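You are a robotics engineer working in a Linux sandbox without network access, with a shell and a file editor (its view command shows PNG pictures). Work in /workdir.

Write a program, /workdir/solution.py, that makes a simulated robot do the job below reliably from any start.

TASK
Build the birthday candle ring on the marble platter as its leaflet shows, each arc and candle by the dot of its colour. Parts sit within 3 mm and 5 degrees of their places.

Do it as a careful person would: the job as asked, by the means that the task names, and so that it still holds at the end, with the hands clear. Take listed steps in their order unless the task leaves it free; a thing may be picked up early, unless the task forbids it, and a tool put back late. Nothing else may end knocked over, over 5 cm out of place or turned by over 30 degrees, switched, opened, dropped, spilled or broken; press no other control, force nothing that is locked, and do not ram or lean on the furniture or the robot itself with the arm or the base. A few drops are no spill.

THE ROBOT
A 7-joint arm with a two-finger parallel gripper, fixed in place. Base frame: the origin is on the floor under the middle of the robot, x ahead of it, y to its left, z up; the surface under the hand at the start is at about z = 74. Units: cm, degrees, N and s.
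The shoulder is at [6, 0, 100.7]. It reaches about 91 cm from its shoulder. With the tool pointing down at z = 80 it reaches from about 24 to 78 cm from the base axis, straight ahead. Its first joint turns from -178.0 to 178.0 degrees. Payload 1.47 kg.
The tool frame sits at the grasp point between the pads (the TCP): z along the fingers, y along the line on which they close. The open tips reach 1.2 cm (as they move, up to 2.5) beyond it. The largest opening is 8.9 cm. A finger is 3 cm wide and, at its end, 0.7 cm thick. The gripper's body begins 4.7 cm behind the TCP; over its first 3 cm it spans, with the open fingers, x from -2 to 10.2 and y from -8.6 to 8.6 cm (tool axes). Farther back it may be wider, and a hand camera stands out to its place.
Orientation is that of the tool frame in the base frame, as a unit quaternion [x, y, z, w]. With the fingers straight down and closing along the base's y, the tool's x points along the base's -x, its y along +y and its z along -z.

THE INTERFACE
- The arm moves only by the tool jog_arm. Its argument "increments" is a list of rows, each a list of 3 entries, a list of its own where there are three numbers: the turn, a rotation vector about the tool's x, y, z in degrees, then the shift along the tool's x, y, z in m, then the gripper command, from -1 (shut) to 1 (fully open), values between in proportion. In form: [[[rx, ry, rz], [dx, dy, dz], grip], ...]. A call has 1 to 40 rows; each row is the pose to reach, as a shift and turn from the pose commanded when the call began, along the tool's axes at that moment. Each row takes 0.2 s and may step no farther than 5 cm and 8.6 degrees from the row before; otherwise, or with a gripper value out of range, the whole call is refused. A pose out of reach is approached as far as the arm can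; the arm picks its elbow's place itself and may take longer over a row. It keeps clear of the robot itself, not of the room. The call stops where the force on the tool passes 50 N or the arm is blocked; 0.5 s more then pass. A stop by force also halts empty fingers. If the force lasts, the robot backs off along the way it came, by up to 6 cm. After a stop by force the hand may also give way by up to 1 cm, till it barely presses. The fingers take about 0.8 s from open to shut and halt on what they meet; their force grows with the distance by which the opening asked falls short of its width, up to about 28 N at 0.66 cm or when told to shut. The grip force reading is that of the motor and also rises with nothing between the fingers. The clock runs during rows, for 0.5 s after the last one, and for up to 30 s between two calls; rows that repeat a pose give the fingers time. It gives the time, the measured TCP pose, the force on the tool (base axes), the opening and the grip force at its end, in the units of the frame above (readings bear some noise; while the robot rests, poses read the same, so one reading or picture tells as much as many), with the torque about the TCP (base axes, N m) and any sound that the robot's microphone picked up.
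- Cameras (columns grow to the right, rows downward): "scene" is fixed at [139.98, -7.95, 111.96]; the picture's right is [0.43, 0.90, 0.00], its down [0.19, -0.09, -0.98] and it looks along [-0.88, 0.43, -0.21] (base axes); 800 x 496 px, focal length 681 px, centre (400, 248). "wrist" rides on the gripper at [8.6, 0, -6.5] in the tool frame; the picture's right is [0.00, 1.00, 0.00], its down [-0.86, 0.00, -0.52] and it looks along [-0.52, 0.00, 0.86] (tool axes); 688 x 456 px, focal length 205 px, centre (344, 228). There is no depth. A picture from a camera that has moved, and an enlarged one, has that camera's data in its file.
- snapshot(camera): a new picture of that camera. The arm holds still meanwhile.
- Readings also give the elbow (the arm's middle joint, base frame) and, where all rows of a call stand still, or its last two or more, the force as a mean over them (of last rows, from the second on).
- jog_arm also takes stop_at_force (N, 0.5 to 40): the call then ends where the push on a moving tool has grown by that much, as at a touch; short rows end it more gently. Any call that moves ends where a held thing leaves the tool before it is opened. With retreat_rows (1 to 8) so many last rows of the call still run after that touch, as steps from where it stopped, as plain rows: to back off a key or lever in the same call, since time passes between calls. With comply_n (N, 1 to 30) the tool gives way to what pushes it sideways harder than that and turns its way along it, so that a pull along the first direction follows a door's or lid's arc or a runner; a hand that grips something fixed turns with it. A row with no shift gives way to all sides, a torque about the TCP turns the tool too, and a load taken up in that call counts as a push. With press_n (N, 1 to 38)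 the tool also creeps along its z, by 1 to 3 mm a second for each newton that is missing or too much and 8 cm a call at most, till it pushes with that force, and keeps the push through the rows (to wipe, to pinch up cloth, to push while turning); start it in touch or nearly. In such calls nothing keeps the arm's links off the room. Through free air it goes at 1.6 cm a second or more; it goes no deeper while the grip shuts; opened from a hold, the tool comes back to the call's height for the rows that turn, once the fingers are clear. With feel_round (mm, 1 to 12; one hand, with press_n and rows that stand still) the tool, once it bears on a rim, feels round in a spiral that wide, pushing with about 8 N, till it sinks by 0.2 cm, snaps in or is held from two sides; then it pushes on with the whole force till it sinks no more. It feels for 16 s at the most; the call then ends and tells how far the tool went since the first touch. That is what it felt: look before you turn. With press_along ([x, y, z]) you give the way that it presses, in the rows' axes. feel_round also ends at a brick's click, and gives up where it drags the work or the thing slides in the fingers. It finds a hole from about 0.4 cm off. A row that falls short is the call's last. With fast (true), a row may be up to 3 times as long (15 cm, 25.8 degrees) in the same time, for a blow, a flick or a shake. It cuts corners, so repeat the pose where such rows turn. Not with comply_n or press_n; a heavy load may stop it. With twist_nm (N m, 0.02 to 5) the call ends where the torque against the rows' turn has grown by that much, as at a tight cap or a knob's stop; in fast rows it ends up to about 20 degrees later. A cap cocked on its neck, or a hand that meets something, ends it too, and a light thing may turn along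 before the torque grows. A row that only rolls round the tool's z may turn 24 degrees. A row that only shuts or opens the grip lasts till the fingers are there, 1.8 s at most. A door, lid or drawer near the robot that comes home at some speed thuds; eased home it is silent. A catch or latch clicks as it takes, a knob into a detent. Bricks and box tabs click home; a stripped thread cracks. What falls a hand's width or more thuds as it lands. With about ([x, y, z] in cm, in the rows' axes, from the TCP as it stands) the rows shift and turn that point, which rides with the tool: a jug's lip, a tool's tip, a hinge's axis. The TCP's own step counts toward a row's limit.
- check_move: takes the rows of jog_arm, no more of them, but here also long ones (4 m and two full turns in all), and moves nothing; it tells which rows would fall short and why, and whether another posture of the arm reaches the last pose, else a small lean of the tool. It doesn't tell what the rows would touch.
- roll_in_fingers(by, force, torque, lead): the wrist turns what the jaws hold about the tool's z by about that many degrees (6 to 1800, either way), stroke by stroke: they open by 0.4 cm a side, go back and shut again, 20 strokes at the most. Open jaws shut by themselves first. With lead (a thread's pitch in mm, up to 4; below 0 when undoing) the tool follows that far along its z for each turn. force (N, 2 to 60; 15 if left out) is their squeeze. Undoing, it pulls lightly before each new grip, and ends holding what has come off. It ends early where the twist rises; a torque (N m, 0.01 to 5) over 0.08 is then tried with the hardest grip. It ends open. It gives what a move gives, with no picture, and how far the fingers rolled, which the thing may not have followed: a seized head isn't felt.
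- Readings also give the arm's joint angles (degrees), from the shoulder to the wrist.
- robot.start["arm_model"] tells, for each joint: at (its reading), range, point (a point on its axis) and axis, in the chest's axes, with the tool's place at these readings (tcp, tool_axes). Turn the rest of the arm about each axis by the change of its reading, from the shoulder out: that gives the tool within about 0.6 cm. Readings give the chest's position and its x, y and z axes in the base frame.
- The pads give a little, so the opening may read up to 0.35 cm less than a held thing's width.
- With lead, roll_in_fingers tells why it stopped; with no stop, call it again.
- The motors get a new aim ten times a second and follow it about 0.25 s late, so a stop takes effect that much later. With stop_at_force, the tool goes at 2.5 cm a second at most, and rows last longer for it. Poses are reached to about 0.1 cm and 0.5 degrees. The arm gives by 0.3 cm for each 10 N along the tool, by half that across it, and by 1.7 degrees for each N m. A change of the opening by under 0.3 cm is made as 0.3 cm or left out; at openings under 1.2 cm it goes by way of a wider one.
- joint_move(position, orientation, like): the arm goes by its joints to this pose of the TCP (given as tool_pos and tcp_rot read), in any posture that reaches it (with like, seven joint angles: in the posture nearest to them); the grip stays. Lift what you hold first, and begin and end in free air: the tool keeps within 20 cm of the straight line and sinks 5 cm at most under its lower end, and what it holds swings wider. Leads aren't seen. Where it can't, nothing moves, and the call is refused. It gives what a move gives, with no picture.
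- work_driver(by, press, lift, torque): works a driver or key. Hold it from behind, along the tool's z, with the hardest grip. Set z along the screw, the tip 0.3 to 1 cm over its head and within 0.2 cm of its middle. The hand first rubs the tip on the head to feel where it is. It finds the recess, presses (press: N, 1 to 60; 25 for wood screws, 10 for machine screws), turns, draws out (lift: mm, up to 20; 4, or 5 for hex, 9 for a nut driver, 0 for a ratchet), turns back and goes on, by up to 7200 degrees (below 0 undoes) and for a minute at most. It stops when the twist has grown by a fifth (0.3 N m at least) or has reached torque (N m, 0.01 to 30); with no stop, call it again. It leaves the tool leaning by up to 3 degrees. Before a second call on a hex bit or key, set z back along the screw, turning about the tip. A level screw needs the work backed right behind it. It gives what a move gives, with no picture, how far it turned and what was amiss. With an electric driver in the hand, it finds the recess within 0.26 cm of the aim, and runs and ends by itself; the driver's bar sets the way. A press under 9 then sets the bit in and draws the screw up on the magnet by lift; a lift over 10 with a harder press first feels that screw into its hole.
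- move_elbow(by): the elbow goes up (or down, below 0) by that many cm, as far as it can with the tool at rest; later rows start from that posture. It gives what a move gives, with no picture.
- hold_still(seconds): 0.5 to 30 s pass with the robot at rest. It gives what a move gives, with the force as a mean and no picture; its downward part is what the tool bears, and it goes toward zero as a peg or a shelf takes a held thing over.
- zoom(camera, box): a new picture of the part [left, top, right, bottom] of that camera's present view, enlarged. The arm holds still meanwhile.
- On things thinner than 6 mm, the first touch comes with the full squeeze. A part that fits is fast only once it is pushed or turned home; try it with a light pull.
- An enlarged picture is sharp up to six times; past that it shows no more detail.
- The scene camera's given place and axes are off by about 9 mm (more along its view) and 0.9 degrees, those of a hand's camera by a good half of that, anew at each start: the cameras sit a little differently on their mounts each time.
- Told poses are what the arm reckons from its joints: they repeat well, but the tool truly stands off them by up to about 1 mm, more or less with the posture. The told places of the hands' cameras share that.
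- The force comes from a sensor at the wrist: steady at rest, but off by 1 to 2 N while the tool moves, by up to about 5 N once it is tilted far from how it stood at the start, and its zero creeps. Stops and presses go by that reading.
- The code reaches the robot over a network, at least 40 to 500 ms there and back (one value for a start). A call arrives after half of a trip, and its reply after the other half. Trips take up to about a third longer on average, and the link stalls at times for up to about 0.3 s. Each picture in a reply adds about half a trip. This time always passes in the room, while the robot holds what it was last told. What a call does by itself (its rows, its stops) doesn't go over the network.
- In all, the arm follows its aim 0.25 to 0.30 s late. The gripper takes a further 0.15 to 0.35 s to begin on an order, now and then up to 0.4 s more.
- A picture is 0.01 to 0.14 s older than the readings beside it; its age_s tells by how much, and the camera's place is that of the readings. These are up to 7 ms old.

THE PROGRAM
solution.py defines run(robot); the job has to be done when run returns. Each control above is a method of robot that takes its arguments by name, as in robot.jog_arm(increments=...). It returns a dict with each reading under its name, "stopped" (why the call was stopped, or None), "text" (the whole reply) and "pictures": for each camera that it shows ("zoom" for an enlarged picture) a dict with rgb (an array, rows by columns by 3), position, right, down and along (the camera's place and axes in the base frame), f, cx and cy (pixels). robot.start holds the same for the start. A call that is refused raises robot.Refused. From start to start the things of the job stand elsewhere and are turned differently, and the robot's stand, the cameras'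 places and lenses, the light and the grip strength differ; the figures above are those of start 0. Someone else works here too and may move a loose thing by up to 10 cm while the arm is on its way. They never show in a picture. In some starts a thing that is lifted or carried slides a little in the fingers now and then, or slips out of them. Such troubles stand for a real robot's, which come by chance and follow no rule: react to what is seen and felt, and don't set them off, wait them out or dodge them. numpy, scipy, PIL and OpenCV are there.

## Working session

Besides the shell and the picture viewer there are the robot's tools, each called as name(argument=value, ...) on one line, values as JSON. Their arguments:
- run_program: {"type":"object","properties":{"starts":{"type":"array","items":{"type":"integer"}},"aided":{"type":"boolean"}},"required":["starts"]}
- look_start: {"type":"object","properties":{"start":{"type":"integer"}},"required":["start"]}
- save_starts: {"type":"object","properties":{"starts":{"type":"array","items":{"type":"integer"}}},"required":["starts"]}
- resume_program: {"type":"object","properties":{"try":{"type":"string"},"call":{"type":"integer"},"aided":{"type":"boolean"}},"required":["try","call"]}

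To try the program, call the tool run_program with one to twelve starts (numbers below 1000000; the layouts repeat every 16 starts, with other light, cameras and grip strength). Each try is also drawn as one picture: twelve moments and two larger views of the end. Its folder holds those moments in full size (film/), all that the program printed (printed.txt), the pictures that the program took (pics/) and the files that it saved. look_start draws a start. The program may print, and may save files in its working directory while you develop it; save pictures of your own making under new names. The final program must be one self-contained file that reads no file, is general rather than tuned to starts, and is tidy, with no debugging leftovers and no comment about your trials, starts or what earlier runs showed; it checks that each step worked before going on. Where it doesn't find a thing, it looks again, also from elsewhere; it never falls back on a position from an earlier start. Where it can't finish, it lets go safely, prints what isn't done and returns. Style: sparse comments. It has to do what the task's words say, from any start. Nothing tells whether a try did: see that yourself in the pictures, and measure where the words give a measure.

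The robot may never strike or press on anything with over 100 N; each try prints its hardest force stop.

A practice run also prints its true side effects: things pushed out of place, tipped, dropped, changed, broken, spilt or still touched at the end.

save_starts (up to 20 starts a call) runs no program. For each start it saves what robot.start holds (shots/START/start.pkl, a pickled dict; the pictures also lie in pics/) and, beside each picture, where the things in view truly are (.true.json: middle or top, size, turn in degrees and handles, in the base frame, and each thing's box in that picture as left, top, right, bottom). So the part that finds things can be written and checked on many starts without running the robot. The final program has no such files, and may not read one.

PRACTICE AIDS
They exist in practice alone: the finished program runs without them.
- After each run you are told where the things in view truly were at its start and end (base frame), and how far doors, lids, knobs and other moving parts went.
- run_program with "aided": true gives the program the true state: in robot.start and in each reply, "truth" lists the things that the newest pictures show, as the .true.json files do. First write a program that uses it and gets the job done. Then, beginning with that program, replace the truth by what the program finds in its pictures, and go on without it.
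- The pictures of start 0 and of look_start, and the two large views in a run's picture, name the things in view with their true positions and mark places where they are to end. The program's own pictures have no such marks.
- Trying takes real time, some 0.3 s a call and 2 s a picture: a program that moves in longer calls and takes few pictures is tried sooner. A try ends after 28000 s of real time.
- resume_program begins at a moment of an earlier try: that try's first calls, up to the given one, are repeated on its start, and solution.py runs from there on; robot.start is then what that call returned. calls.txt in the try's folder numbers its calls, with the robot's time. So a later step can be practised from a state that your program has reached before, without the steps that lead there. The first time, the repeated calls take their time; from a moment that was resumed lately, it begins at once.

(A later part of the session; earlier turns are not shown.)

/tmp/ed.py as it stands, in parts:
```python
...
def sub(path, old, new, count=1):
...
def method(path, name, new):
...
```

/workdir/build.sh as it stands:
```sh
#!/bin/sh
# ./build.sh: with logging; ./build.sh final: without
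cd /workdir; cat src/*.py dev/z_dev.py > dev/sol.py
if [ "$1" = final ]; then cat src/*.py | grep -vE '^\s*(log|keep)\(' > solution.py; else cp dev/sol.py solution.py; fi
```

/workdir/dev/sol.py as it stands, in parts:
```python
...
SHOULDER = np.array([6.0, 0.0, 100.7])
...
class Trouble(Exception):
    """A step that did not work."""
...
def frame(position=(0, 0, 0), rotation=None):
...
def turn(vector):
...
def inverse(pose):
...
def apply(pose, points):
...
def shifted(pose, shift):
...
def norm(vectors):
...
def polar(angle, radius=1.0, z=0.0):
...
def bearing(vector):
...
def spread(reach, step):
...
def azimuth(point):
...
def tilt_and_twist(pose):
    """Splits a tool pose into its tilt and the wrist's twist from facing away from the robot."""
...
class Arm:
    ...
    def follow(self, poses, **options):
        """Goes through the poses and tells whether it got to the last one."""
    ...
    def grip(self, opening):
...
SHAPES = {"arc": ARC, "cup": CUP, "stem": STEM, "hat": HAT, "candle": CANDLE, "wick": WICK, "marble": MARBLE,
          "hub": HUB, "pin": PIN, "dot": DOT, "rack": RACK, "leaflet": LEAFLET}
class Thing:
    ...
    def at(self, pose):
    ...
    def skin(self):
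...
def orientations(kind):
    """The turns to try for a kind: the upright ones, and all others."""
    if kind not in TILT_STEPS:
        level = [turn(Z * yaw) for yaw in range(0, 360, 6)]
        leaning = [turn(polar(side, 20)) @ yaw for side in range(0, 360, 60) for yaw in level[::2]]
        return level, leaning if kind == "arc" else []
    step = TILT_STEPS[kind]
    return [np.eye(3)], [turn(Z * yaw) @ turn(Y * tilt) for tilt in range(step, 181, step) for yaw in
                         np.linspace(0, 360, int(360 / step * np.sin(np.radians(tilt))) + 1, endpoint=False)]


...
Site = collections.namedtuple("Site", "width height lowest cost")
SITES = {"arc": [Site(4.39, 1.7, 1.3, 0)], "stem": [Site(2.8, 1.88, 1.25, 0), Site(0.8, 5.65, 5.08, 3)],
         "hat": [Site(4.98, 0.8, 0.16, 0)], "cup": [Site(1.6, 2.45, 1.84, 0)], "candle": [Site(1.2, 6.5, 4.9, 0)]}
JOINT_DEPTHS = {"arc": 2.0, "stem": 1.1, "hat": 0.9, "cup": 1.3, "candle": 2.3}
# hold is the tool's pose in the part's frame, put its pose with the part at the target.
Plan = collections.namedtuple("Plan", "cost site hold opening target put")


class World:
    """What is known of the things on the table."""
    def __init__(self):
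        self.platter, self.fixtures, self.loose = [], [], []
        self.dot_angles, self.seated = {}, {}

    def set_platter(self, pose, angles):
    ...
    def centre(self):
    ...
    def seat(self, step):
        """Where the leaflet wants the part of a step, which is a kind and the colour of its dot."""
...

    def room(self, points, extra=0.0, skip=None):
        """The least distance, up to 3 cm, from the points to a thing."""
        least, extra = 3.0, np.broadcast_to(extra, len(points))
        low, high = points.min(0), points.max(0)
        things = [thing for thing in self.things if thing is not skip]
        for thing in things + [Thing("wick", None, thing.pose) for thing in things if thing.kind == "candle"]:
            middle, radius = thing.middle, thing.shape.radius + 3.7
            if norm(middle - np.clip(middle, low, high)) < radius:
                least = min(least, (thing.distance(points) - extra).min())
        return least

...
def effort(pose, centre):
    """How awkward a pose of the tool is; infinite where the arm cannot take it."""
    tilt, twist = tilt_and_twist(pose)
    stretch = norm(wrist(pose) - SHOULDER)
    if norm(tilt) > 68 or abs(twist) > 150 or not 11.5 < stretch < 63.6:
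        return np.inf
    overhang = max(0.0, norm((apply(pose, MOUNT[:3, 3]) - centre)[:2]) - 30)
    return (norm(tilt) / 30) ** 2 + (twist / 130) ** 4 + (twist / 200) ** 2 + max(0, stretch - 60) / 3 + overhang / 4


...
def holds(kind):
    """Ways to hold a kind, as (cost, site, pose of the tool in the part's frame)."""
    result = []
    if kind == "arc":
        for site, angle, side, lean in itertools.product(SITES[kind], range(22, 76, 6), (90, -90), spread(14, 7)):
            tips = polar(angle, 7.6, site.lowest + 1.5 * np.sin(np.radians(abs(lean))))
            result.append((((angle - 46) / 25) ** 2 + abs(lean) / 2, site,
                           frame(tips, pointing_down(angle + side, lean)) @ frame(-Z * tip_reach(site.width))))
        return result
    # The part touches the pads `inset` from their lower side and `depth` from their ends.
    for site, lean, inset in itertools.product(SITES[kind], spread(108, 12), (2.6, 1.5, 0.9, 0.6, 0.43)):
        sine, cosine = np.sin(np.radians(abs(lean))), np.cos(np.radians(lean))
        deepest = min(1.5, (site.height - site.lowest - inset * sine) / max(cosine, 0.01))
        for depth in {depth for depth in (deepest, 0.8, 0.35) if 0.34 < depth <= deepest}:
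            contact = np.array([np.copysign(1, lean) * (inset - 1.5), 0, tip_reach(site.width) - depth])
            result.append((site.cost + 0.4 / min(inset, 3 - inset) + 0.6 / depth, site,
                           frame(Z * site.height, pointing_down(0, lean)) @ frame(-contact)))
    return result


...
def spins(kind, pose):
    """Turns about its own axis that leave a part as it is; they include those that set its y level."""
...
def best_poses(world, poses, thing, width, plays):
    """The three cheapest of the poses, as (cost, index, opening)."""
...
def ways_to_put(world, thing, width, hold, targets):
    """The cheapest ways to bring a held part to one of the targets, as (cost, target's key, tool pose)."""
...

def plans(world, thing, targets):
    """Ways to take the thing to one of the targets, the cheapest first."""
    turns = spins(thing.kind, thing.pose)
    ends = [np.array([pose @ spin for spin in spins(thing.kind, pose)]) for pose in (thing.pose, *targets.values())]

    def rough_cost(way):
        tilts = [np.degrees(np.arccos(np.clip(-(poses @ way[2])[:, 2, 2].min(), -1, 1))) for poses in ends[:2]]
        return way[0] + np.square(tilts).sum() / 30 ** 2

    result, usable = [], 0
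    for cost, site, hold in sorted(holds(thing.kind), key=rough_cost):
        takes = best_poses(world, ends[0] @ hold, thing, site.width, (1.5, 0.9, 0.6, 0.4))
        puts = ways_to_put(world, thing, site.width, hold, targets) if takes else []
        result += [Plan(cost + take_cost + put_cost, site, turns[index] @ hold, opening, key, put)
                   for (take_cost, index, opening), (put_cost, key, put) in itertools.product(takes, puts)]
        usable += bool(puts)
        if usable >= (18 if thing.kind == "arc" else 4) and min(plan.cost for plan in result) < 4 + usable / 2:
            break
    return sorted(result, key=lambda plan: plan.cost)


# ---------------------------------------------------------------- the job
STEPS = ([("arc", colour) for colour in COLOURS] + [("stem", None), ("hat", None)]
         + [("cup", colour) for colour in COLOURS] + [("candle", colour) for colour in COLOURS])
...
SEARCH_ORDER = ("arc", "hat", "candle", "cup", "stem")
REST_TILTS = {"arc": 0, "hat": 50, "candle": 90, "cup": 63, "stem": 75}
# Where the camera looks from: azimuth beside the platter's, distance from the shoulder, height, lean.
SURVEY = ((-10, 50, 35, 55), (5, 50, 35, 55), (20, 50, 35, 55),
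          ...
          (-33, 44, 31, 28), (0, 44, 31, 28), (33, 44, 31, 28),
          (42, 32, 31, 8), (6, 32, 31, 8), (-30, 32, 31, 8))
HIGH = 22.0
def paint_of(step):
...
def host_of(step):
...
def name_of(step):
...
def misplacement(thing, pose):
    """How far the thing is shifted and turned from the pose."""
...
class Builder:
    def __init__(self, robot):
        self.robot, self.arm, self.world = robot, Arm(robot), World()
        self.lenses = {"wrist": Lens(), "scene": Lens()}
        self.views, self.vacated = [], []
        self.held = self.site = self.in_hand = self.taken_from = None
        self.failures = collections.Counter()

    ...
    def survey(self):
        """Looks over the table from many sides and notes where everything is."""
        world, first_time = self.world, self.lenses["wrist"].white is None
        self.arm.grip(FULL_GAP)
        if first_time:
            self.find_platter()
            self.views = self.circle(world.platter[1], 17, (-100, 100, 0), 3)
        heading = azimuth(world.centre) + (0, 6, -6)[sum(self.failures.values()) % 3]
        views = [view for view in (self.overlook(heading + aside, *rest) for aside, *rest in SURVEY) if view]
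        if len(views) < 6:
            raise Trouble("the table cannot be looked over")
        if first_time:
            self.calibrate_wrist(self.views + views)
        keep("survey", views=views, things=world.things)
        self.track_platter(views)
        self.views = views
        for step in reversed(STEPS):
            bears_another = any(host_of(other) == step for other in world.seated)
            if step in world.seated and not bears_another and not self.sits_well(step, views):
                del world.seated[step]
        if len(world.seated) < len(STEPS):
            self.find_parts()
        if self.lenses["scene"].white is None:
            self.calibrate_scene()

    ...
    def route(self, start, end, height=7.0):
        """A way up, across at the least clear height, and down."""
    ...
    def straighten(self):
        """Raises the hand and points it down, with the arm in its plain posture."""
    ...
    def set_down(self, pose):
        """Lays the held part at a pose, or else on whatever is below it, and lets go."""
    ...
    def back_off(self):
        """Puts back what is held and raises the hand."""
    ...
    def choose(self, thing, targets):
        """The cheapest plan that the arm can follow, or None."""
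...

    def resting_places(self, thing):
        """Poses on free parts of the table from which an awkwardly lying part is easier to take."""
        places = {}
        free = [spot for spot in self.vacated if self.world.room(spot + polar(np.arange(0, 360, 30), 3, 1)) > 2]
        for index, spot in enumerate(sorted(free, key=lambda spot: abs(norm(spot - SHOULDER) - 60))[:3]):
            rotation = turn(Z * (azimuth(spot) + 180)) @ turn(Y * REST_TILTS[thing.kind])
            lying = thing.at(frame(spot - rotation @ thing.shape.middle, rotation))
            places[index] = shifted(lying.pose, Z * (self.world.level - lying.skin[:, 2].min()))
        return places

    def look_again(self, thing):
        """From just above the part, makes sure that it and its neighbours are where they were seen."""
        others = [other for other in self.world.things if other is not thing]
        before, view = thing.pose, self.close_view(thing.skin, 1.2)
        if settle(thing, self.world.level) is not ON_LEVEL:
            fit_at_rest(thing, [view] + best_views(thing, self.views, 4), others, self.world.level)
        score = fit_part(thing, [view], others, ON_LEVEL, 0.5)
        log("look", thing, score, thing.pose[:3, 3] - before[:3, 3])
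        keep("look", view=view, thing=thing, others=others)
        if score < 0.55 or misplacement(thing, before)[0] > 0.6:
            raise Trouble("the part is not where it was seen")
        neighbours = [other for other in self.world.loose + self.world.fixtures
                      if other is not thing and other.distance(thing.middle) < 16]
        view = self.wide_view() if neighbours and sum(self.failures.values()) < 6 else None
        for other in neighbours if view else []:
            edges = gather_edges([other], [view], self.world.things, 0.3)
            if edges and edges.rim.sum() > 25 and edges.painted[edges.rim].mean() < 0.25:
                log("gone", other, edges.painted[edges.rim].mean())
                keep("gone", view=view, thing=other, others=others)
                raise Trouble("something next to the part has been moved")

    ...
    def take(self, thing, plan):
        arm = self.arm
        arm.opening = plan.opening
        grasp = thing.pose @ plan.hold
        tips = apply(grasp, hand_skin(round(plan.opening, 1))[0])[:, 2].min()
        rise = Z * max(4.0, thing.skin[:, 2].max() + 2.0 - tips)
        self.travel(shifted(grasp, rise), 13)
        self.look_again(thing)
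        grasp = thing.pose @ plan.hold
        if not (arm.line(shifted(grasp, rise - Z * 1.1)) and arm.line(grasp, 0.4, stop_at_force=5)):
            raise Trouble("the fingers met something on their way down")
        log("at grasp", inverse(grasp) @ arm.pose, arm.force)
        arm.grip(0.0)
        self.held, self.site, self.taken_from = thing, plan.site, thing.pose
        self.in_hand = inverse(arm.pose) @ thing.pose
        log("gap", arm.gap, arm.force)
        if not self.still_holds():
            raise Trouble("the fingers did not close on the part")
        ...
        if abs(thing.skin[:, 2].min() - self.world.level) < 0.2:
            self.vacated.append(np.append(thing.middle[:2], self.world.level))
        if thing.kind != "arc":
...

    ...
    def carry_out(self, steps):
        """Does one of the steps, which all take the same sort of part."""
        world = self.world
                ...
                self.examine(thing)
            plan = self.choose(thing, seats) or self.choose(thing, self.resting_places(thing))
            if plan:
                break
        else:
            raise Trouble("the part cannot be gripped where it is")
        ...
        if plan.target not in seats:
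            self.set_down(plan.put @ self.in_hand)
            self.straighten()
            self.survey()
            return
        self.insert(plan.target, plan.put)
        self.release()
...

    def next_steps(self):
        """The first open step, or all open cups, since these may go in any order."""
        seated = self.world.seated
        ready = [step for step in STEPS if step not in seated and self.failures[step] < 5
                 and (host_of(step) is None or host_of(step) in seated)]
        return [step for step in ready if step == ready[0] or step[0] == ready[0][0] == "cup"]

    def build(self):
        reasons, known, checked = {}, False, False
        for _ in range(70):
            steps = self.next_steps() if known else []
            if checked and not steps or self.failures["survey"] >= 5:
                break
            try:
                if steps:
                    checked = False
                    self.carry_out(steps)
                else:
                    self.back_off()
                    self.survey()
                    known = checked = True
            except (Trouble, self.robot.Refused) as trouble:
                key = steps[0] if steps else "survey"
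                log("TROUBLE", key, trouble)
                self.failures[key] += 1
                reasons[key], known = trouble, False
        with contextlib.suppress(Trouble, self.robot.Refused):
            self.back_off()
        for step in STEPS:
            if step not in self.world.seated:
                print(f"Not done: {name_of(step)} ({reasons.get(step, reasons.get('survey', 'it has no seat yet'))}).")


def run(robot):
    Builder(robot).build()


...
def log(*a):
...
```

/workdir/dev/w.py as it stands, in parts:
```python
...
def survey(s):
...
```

```bash
cd /workdir/dev && export OMP_NUM_THREADS=1 OPENBLAS_NUM_THREADS=1 && python3 - <<'EOF'
from ed import *
sub(F,'''SITES = {"arc": [Site(4.39, 1.7, 1.3, 0)], "stem": [Site(2.8, 1.88, 1.25, 0), Site(0.8, 5.65, 5.08, 3)],
         "hat": [Site(4.98, 0.8, 0.16, 0)], "cup": [Site(1.6, 2.45, 1.84, 0)], "candle": [Site(1.2, 6.5, 4.9, 0)]}''',
'''SITES = {"arc": [Site(4.39, 1.7, 1.3, 0)],
         "stem": [Site(2.8, 1.88, 1.25, 0), Site(2.75, 2.8, 1.25, 2), Site(0.8, 5.65, 5.08, 3)],
         "hat": [Site(4.98, 0.8, 0.16, 0), Site(4.98, 0.8, -np.inf, 2)],
         "cup": [Site(1.6, 2.45, 1.84, 0), Site(3.2, 1.63, -np.inf, 4)],
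         "candle": [Site(1.2, 6.5, 4.9, 0), Site(1.2, 5.2, 3.0, 1), Site(1.2, 8.3, 6.0, 1)]}
MOST_TILT = 68''')
sub(F,'norm(tilt) > 68','norm(tilt) > MOST_TILT')
sub(F,'''spread(108, 12), (2.6, 1.5, 0.9, 0.6, 0.43)):
''','''spread(132, 12), (2.6, 2.1, 1.5, 1.2, 0.9, 0.6, 0.43)):
''')
sub(F,'''        deepest = min(1.5, (site.height - site.lowest - inset * sine) / max(cosine, 0.01))
''','''        deepest = min(1.5, (site.height - site.lowest - inset * sine + min(0, 3 * cosine)) / max(cosine, 0.01))
''')
method(F,'plans','''
def plans(world, thing, targets):
    """Ways to take the thing to one of the targets, the cheapest first."""
    turns = spins(thing.kind, thing.pose)
    ends = [np.array([pose @ spin for spin in spins(thing.kind, pose)]) for pose in (thing.pose, *targets.values())]

    def rough_cost(way):
        tilts = [np.degrees(np.arccos(np.clip(-(poses @ way[2])[:, 2, 2].min(), -1, 1))) for poses in ends[:2]]
        return way[0] + np.square(tilts).sum() / 30 ** 2 if max(tilts) < MOST_TILT else np.inf

    result, usable = [], 0
    for cost, site, hold in sorted((way for way in holds(thing.kind) if rough_cost(way) < np.inf), key=rough_cost):
        takes = best_poses(world, ends[0] @ hold, thing, site.width, (1.5, 0.9, 0.6, 0.4))
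        puts = ways_to_put(world, thing, site.width, hold, targets) if takes else []
        result += [Plan(cost + take_cost + put_cost, site, turns[index] @ hold, opening, key, put)
                   for (take_cost, index, opening), (put_cost, key, put) in itertools.product(takes, puts)]
        usable += bool(puts)
        if usable >= (18 if thing.kind == "arc" else 4) and min(plan.cost for plan in result) < 4 + usable / 2:
            break
    return sorted(result, key=lambda plan: plan.cost)
''')
EOF
../build.sh; cat >> w.py <<'E'

def world_of(T):
    W=World(); P=[t for t in T if t.kind=='hub'][0].pose
    W.set_platter(P,[round(bearing(apply(inverse(P),t.middle))) for t in T if t.kind=='dot'])
    W.fixtures=[t for t in T if t.kind in('rack','leaflet')]
    for t in T:
        if t.kind in SITES:
            st=[s for s in STEPS if s[0]==t.kind and misplacement(t,W.seat(s))[0]<.3]
            if st: W.seated[st[0]]=t
            else: W.loose.append(t)
    return W
def lying(kind,paint,spot,b,tilt):
    R=turn(Z*b)@turn(Y*tilt); t=Thing(kind,paint,frame(spot-R@SHAPES[kind].middle,R)); t.pose=shifted(t.pose,Z*(spot[2]-t.skin[:,2].min())); return t
def brief(t,P):
    if not P: return '--'
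    p=P[0]; a,b=[tilt_and_twist(x) for x in (t.pose@p.hold,p.put)]
    return f'{p.cost:.0f}(w{p.site.width} {norm(a[0]):.0f},{norm(b[0]):.0f})'
E
cat > t18.py <<'E'
from w import *
import sys
for kind,tilt in [('stem',95),('stem',101),('cup',63),('cup',127),('candle',90),('hat',150)][int(sys.argv[1])::2]:
  W=World(); W.set_platter(frame([44.2,-23.7,74],turn(Z*48.6)),[0,-90,180,90]); st=[s for s in STEPS if s[0]==kind][-1]
  for s in STEPS[:STEPS.index(st)]: W.seated[s]=Thing(s[0],paint_of(s),W.seat(s))
  for r in (30,45,65):
    o=[]; t0=time.time()
    for b in (0,45,90,135,180):
        t=lying(kind,paint_of(st),np.array([6+r,0,74.]),b,tilt); W.loose=[t]
        o.append(brief(t,plans(W,t,{st:W.seat(st)})))
    print(kind,tilt,r,*o,f'{(time.time()-t0)/5:.0f}s',flush=True)
E
python3 t18.py 0 > /tmp/a & python3 t18.py 1; wait; cat /tmp/a
```

```text
stem 101 30 -- 15(w2.75 65,36) 13(w2.75 65,36) 13(w2.75 65,36) -- 1s
stem 101 45 -- 15(w2.75 65,36) 13(w2.75 65,36) 13(w2.75 65,36) -- 1s
stem 101 65 -- -- 17(w2.75 65,36) 14(w2.75 65,36) -- 0s
cup 127 30 -- -- -- -- -- 0s
cup 127 45 -- -- -- -- -- 0s
cup 127 65 -- -- -- -- -- 0s
hat 150 30 -- -- -- -- -- 0s
hat 150 45 -- -- -- -- -- 0s
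hat 150 65 -- -- -- -- -- 0s
stem 95 30 10(w2.75 35,60) 11(w2.75 35,60) 12(w2.75 35,60) 12(w2.75 59,36) 12(w2.75 59,36) 1s
stem 95 45 10(w2.75 35,60) 12(w2.75 35,60) 12(w2.75 35,60) 12(w2.75 59,36) 12(w2.75 59,36) 1s
stem 95 65 -- -- 14(w2.75 35,60) 13(w2.75 35,60) 13(w2.75 59,36) 1s
cup 63 30 5(w1.6 27,36) 6(w1.6 27,36) 6(w1.6 27,36) 6(w1.6 27,36) 6(w1.6 51,12) 0s
cup 63 45 6(w1.6 27,36) 7(w1.6 27,36) 6(w1.6 27,36) 6(w1.6 27,36) 6(w1.6 27,36) 0s
cup 63 65 11(w1.6 3,60) 9(w1.6 3,60) 7(w1.6 19,48) 7(w1.6 27,36) 7(w1.6 51,12) 1s
candle 90 30 -- 11(w1.2 42,48) 10(w1.2 42,48) 9(w1.2 42,48) 9(w1.2 42,48) 2s
candle 90 45 -- 11(w1.2 42,48) 9(w1.2 42,48) 9(w1.2 42,48) 9(w1.2 42,48) 2s
candle 90 65 -- -- 11(w1.2 42,48) 10(w1.2 42,48) 10(w1.2 42,48) 2s
```

```bash
cd /workdir/dev && export OMP_NUM_THREADS=1 OPENBLAS_NUM_THREADS=1 && python3 - <<'EOF'
from ed import *
sub(F,'spread(132, 12)','spread(132, 6)')
method(G,'resting_places','')
sub(G,'REST_TILTS = {"arc": 0, "hat": 50, "candle": 90, "cup": 63, "stem": 75}\n','')
sub(F,'JOINT_DEPTHS =','REST_TILTS = {"arc": 0, "stem": 95, "hat": 60, "cup": 66, "candle": 90}\nJOINT_DEPTHS =')
sub(F,'self.platter, self.fixtures, self.loose = [], [], []','self.platter, self.fixtures, self.loose, self.vacated = [], [], [], []')
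sub(G,'self.views, self.vacated = [], []','self.views = []')
sub(G,'self.vacated.append','self.world.vacated.append')
sub(F,'''    def room(self, points''','''    def resting_places(self, thing, lift):
        """Poses on free parts of the table from which an awkwardly lying part is easier to take."""
        ring = polar(np.arange(0, 360, 20)[:, None], np.array([0, 3, 6]), 1).reshape(-1, 3)
        free = sorted((spot for spot in self.vacated if self.room(spot + ring, skip=thing) > 1),
                      key=lambda spot: abs(norm((spot - SHOULDER)[:2]) - 45) - 5 * self.room(spot + 2 * ring, skip=thing))
        places = {}
        for index, (spot, aside) in enumerate(itertools.product(free[:2], (-110, 110))):
            rotation = turn(Z * (azimuth(spot) + aside)) @ turn(Y * REST_TILTS[thing.kind])
            lying = thing.at(frame(spot - rotation @ thing.shape.middle, rotation))
            if rotation[:2, 2] @ (spot - self.centre)[:2] >= 0:
                places[index] = shifted(lying.pose, Z * (self.level + lift - lying.skin[:, 2].min()))
        return places

    def room(self, points''')
sub(G,'''            plan = self.choose(thing, seats) or self.choose(thing, self.resting_places(thing))
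            if plan:''','''            plan = self.choose(thing, seats)
            for lift in (0.0, 0.7, 1.5):
                plan = plan or self.choose(thing, world.resting_places(thing, lift))
            if plan:''')
sub(G,'''            self.set_down(plan.put @ self.in_hand)
            self.straighten()
            self.survey()
            return
''','''            self.set_down(plan.put @ self.in_hand)
            raise Trouble("the part could only be laid down elsewhere")
''')
sub(G,'(42, 32, 31, 8), (6, 32, 31, 8), (-30, 32, 31, 8)','(42, 37, 31, 4), (6, 37, 31, 4), (-30, 37, 31, 4)')
EOF
../build.sh; cat > t19.py <<'E'
from w import *
import sys
for kind,tilt in [('stem',101),('cup',127),('cup',180),('candle',90),('hat',150),('hat',180)][int(sys.argv[1])::2]:
  W=World(); W.set_platter(frame([44.2,-23.7,74],turn(Z*48.6)),[0,-90,180,90]); st=[s for s in STEPS if s[0]==kind][-1]
  W.vacated=[np.array([x,y,74.]) for x,y in ((43.3,-2.6),(27.3,-1.2),(54.7,2.5),(34.2,-2.9))]
  for s in STEPS[:STEPS.index(st)]: W.seated[s]=Thing(s[0],paint_of(s),W.seat(s))
  for r in (30,65,75):
    o=[]; t0=time.time()
    for b in (0,90,180):
        t=lying(kind,paint_of(st),np.array([6+r,0,74.]),b,tilt); W.loose=[t]
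        for lift in (0,.7,1.5):
            P=plans(W,t,W.resting_places(t,lift))
            if P: break
        o.append(brief(t,P)+f'+{lift}')
    print(kind,tilt,r,*o,f'{(time.time()-t0)/3:.0f}s',flush=True)
E
python3 t19.py 0 > /tmp/a & python3 t19.py 1; wait; cat /tmp/a
```

```text
cup 127 30 9(w3.2 19,42)+0 9(w3.2 43,18)+0 9(w3.2 43,18)+0 2s
cup 127 65 14(w3.2 7,54)+0 10(w3.2 25,36)+0 10(w3.2 43,18)+0 3s
cup 127 75 --+1.5 14(w3.2 40,24)+0 12(w3.2 43,18)+0 4s
candle 90 30 4(w1.2 6,6)+0 3(w1.2 0,0)+0 3(w1.2 0,0)+0 1s
candle 90 65 7(w1.2 6,6)+0 4(w1.2 0,0)+0 6(w1.2 6,6)+0 1s
candle 90 75 10(w1.2 18,18)+0 --+1.5 9(w1.2 6,6)+0 10s
hat 180 30 --+1.5 --+1.5 --+1.5 7s
hat 180 65 --+1.5 --+1.5 --+1.5 5s
hat 180 75 --+1.5 --+1.5 --+1.5 4s
stem 101 30 3(w2.8 11,5)+0 3(w2.8 11,5)+0 3(w2.8 11,5)+0 0s
stem 101 65 7(w2.8 11,5)+0 3(w2.8 11,5)+0 5(w2.8 11,5)+0 0s
stem 101 75 --+1.5 7(w2.8 19,5)+0 8(w2.8 17,11)+0 1s
cup 180 30 --+1.5 --+1.5 --+1.5 10s
cup 180 65 --+1.5 --+1.5 --+1.5 6s
cup 180 75 --+1.5 --+1.5 --+1.5 4s
hat 150 30 9(w4.98 36,54)+0 9(w4.98 54,36)+0 8(w4.98 54,36)+0 2s
hat 150 65 --+1.5 11(w4.98 55,36)+0 10(w4.98 54,36)+0 3s
hat 150 75 --+1.5 13(w4.98 59,36)+0 12(w4.98 54,36)+0 3s
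```

```bash
cd /workdir/dev && export OMP_NUM_THREADS=1 OPENBLAS_NUM_THREADS=1 && python3 - <<'EOF'
from ed import *
sub(F,'REST_TILTS = {"arc": 0, "stem": 95, "hat": 60, "cup": 66, "candle": 90}','REST_TILTS = {"arc": [0], "stem": [95], "hat": [55, 68], "cup": [66, 125], "candle": [90]}')
sub(F,'def resting_places(self, thing, lift):','def resting_places(self, thing, tilt, lift):')
sub(F,'turn(Y * REST_TILTS[thing.kind])','turn(Y * tilt)')
sub(G,'''            for lift in (0.0, 0.7, 1.5):
                plan = plan or self.choose(thing, world.resting_places(thing, lift))''','''            for tilt, lift in itertools.product(REST_TILTS[thing.kind], (0.0, 1.3)):
                plan = plan or self.choose(thing, world.resting_places(thing, tilt, lift))''')
sub(G,'self.failures = collections.Counter()','self.setbacks, self.given_up = 0, {}')
sub(G,'[sum(self.failures.values()) % 3]','[self.setbacks % 3]')
sub(G,'sum(self.failures.values()) < 6','self.setbacks < 3')
method(G,'next_steps','''
    def next_steps(self):
        """The first open step, or all open cups, since these may go in any order."""
        seated = self.world.seated
        ready = [step for step in STEPS if step not in seated and step not in self.given_up
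                 and (host_of(step) is None or host_of(step) in seated)]
        return [step for step in ready if step == ready[0] or step[0] == ready[0][0] == "cup"]
''')
method(G,'build','''
    def build(self):
        """Works through the steps, with a survey at the start, after each setback and at the end."""
        known = checked = False
        for _ in range(90):
            steps = self.next_steps() if known else []
            if checked and not steps:
                break
            try:
                if steps:
                    checked = False
                    self.carry_out(steps)
                    self.setbacks = 0
                else:
                    self.back_off()
                    self.survey()
                    known = checked = True
            except (Trouble, self.robot.Refused) as trouble:
                log("TROUBLE", steps[:1], trouble)
                known, self.setbacks = False, self.setbacks + 1
                if self.setbacks >= 6:
                    self.given_up = {**dict.fromkeys(steps or STEPS, trouble), **self.given_up}
                    self.setbacks, checked = 0, not steps
        with contextlib.suppress(Trouble, self.robot.Refused):
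            self.back_off()
        for step in STEPS:
            if step not in self.world.seated:
                print(f"Not done: {name_of(step)} ({self.given_up.get(step, 'an earlier step is missing')}).")
''')
s=open('z_dev.py').read()
s=s.replace('''    def run(robot):
        global _LOG''','''    DROPS = {}
    _travel = Builder.travel
    _rng = []
    def _dropping(self, end, height=7.0):
        if self.held and DROPS.get(self.held.kind, 0) > 0 and self.held.at(self.taken_from).tilt < 10 and self.setbacks == 0:
            DROPS[self.held.kind] -= 1
            _rng or _rng.append(np.random.default_rng(int(abs(self.world.centre[0]) * 1e4)))
            way = self.route(self.arm.aim, end, height)
            self.arm.follow(way[:_rng[0].integers(6, 11)])
            log("TEST DROP", self.held.at(self.arm.pose @ self.in_hand))
            self.arm.grip(self.arm.gap + 1.5)
            self.arm.grip(0.0)
            raise Trouble("test drop")
        _travel(self, end, height)
    Builder.travel = _dropping
    def run(robot):
        global _LOG''')
open('z_dev.py','w').write(s)
EOF
cd ..; cat > build.sh <<'E'
#!/bin/sh
# ./build.sh: with logging; ./build.sh final: without; ./build.sh drops '{"cup":4}': lets parts fall, for practice
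cd /workdir; cat src/*.py dev/z_dev.py > dev/sol.py
if [ "$1" = final ]; then cat src/*.py | grep -vE '^\s*(log|keep)\(' > solution.py
elif [ "$1" = drops ]; then sed "s/DROPS = {}/DROPS = $2/" dev/sol.py > solution.py
else cp dev/sol.py solution.py; fi
E
./build.sh drops '{"stem":1,"hat":1,"cup":2,"candle":4}'; grep -n "DROPS =" solution.py
```

```text
1647:    DROPS = {"stem":1,"hat":1,"cup":2,"candle":4}
```

run_program(starts=[13,0,4,7])

```text
start 13: the program ran to its end; ended at 1617 s after 1159 calls; force stops 0; side effects: cr cup0 on the floor; picture: runs/010_start13/film.png
truly, at the start (base frame, cm): round marble platter middle [44.2, -23.7, 75.7], turned -86.0 degrees; red wooden arc middle [43.3, -2.6, 75.0], turned -51.0 degrees; brass candle cup middle [26.6, -50.6, 75.4], turned 84.0 degrees; red candle middle [39.3, -46.5, 80.0], turned -87.0 degrees; yellow wooden arc middle [27.3, -1.2, 75.0], turned -45.0 degrees; brass candle cup middle [21.7, -34.4, 75.4], turned -169.0 degrees; yellow candle middle [48.5, -46.1, 80.0], turned -87.0 degrees; green wooden arc middle [54.7, 2.5, 75.0], turned -20.0 degrees; brass candle cup middle [28.6, -32.1, 75.4], turned -111.0 degrees; green candle middle [34.7, -46.8, 80.0], turned -87.0 degrees; blue wooden arc middle [34.2, -2.9, 75.0], turned -55.0 degrees; brass candle cup middle [28.8, -24.6, 75.4], turned 167.0 degrees; blue candle middle [43.9, -46.3, 80.0], turned -87.0 degrees; toadstool stem middle [59.6, -41.1, 75.6], turned -70.0 degrees; toadstool hat middle [24.7, -17.0, 75.2], turned 128.0 degrees; candle ring leaflet middle [71.5, -27.3, 87.3], turned -91.0 degrees
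truly, at the end (base frame, cm): round marble platter middle [44.2, -23.7, 75.7], turned -86.0 degrees; red wooden arc middle [49.4, -27.7, 77.0], turned -86.0 degrees; red candle middle [50.1, -28.9, 82.5], turned -47.0 degrees; yellow wooden arc middle [48.2, -18.6, 77.0], turned 4.0 degrees; brass candle cup middle [50.1, -28.9, 78.0], turned -159.0 degrees; yellow candle middle [49.4, -18.0, 82.5], turned -54.0 degrees; green wooden arc middle [39.1, -19.8, 77.0], turned 94.0 degrees; brass candle cup middle [39.2, -29.5, 78.0], turned -91.0 degrees; green candle middle [34.7, -46.8, 80.0], turned -87.0 degrees; blue wooden arc middle [40.3, -28.9, 77.0], turned -176.0 degrees; brass candle cup middle [49.4, -18.0, 78.0], turned -163.0 degrees; blue candle middle [43.4, -44.2, 81.4], turned -112.0 degrees; toadstool stem middle [44.2, -23.7, 79.0], turned 147.0 degrees; toadstool hat middle [44.3, -23.7, 82.3], turned 131.0 degrees; candle rack middle [43.9, -43.5, 75.0], turned -87.0 degrees
Not done: cup by the green dot (the part is not to be seen).
Not done: candle by the blue dot (the part is not where it was seen).
Not done: candle by the green dot (an earlier step is missing).

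start 0: the program ran to its end; ended at 1492 s after 1018 calls; force stops 0; side effects: cr cup2 on the floor; picture: runs/010_start0/film.png
truly, at the start (base frame, cm): round marble platter middle [32.5, 47.5, 75.7], turned 0.0 degrees; red wooden arc middle [9.1, 49.3, 75.0], turned 44.0 degrees; brass candle cup middle [48.5, 27.7, 75.4], turned 75.0 degrees; red candle middle [55.3, 38.3, 80.0], turned 0.0 degrees; yellow wooden arc middle [11.4, 31.9, 75.0], turned 48.0 degrees; brass candle cup middle [54.8, 27.6, 75.4], turned -18.0 degrees; yellow candle middle [55.3, 47.5, 80.0], turned 0.0 degrees; green wooden arc middle [7.2, 55.9, 75.0], turned 57.0 degrees; brass candle cup middle [61.1, 30.4, 75.4], turned -69.0 degrees; green candle middle [55.3, 33.7, 80.0], turned 0.0 degrees; blue wooden arc middle [11.1, 38.0, 75.0], turned 45.0 degrees; brass candle cup middle [47.4, 62.8, 75.4], turned -169.0 degrees; blue candle middle [55.3, 42.9, 80.0], turned 0.0 degrees; toadstool stem middle [54.2, 62.3, 76.9], turned -81.0 degrees; toadstool hat middle [41.1, 30.3, 75.2], turned 115.0 degrees
truly, at the end (base frame, cm): round marble platter middle [32.5, 47.5, 75.7], turned 0.0 degrees; red wooden arc middle [36.8, 52.5, 77.0], turned 0.0 degrees; brass candle cup middle [27.1, 53.1, 78.0], turned 67.0 degrees; red candle middle [38.1, 53.0, 82.5], turned 31.0 degrees; yellow wooden arc middle [27.6, 51.8, 77.0], turned 90.0 degrees; brass candle cup middle [38.0, 53.0, 78.0], turned -27.0 degrees; yellow candle middle [27.1, 53.1, 82.5], turned 24.0 degrees; green wooden arc middle [28.2, 42.6, 77.0], turned -180.0 degrees; green candle middle [55.2, 33.7, 80.0], turned 0.0 degrees; blue wooden arc middle [37.4, 43.3, 77.0], turned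 -90.0 degrees; brass candle cup middle [37.9, 42.1, 78.0], turned 155.0 degrees; blue candle middle [38.0, 42.1, 82.5], turned -6.0 degrees; toadstool stem middle [32.5, 47.5, 79.0], turned 48.0 degrees; toadstool hat middle [32.6, 47.6, 82.3], turned 141.0 degrees; candle rack middle [52.4, 43.0, 75.0], turned 0.0 degrees
Not done: cup by the green dot (the part is not to be seen).
Not done: candle by the green dot (an earlier step is missing).

start 4: the program ran to its end; ended at 1602 s after 1046 calls; force stops 0; side effects: none; picture: runs/010_start4/film.png
truly, at the start (base frame, cm): round marble platter middle [40.8, -31.8, 75.7], turned -86.0 degrees; red wooden arc middle [43.0, -6.0, 75.0], turned -74.0 degrees; brass candle cup middle [56.7, -51.0, 75.4], turned -60.0 degrees; red candle middle [33.3, -55.3, 80.0], turned -90.0 degrees; yellow wooden arc middle [27.6, -10.6, 75.0], turned -41.0 degrees; brass candle cup middle [23.6, -39.3, 75.4], turned -95.0 degrees; yellow candle middle [42.5, -55.3, 80.0], turned -90.0 degrees; green wooden arc middle [52.5, -7.5, 75.0], turned -34.0 degrees; brass candle cup middle [37.9, -49.7, 76.0], turned -90.0 degrees; green candle middle [28.7, -55.3, 80.0], turned -90.0 degrees; blue wooden arc middle [35.1, -11.2, 75.0], turned -45.0 degrees; brass candle cup middle [21.8, -46.3, 75.4], turned -39.0 degrees; blue candle middle [37.9, -55.3, 80.0], turned -90.0 degrees; toadstool stem middle [56.7, -43.4, 76.9], turned 76.0 degrees; toadstool hat middle [24.6, -24.5, 75.2], turned -86.0 degrees; candle rack middle [38.0, -52.5, 75.0], turned -90.0 degrees
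truly, at the end (base frame, cm): round marble platter middle [40.8, -31.8, 75.7], turned -86.0 degrees; red wooden arc middle [46.0, -35.8, 77.0], turned -86.0 degrees; brass candle cup middle [45.8, -26.1, 78.0], turned 73.0 degrees; red candle middle [46.6, -37.0, 82.5], turned -57.0 degrees; yellow wooden arc middle [44.7, -26.7, 77.0], turned 4.0 degrees; brass candle cup middle [35.0, -26.9, 78.0], turned -83.0 degrees; yellow candle middle [45.9, -26.1, 82.5], turned -79.0 degrees; green wooden arc middle [35.6, -28.0, 77.0], turned 94.0 degrees; brass candle cup middle [46.6, -37.0, 78.0], turned -50.0 degrees; green candle middle [29.8, -50.5, 81.4], turned -91.0 degrees; blue wooden arc middle [37.0, -37.1, 77.0], turned -175.0 degrees; brass candle cup middle [35.8, -37.8, 78.0], turned -25.0 degrees; blue candle middle [37.1, -48.6, 81.4], turned -72.0 degrees; toadstool stem middle [40.9, -31.9, 79.0], turned 65.0 degrees; toadstool hat middle [40.9, -31.9, 82.3], turned -72.0 degrees; candle rack middle [38.0, -52.5, 75.0], turned -90.0 degrees
Not done: candle by the blue dot (the part is not where it was seen).
Not done: candle by the green dot (the part is not where it was seen).

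start 7: the program ran to its end; ended at 1151 s after 868 calls; force stops 0; side effects: none; picture: runs/010_start7/film.png
truly, at the start (base frame, cm): round marble platter middle [40.1, -33.6, 75.7], turned -86.0 degrees; red wooden arc middle [44.5, -10.6, 75.0], turned -59.0 degrees; brass candle cup middle [23.3, -46.4, 75.4], turned 58.0 degrees; red candle middle [33.3, -55.3, 80.0], turned -90.0 degrees; yellow wooden arc middle [28.0, -9.3, 75.0], turned -52.0 degrees; brass candle cup middle [59.4, -50.5, 75.4], turned 176.0 degrees; yellow candle middle [42.5, -55.3, 80.0], turned -90.0 degrees; green wooden arc middle [50.9, -9.7, 75.0], turned -32.0 degrees; brass candle cup middle [24.0, -40.3, 75.4], turned 135.0 degrees; green candle middle [28.7, -55.3, 80.0], turned -90.0 degrees; blue wooden arc middle [34.1, -11.0, 75.0], turned -53.0 degrees; brass candle cup middle [55.9, -38.4, 75.4], turned -136.0 degrees; blue candle middle [37.9, -55.3, 80.0], turned -90.0 degrees; toadstool stem middle [54.2, -60.5, 76.9], turned 62.0 degrees; toadstool hat middle [23.2, -32.0, 75.2], turned 167.0 degrees; candle ring leaflet middle [73.9, -31.8, 87.3], turned -93.0 degrees
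truly, at the end (base frame, cm): round marble platter middle [40.1, -33.6, 75.7], turned -86.0 degrees; red wooden arc middle [45.3, -37.6, 77.0], turned -86.0 degrees; brass candle cup middle [34.4, -28.6, 78.0], turned 50.0 degrees; red candle middle [46.0, -38.8, 82.5], turned -75.0 degrees; yellow wooden arc middle [44.1, -28.5, 77.0], turned 4.0 degrees; brass candle cup middle [45.9, -38.8, 78.0], turned -136.0 degrees; yellow candle middle [45.3, -27.9, 82.5], turned -69.0 degrees; green wooden arc middle [35.0, -29.7, 77.0], turned 93.0 degrees; brass candle cup middle [35.1, -39.4, 78.0], turned 141.0 degrees; green candle middle [34.5, -28.6, 82.5], turned -97.0 degrees; blue wooden arc middle [36.2, -38.8, 77.0], turned -177.0 degrees; blue candle middle [35.1, -39.5, 82.5], turned -67.0 degrees; toadstool stem middle [40.1, -33.7, 79.0], turned 122.0 degrees; toadstool hat middle [40.1, -33.7, 82.3], turned 166.0 degrees; candle rack middle [38.0, -52.5, 75.0], turned -90.0 degrees
```

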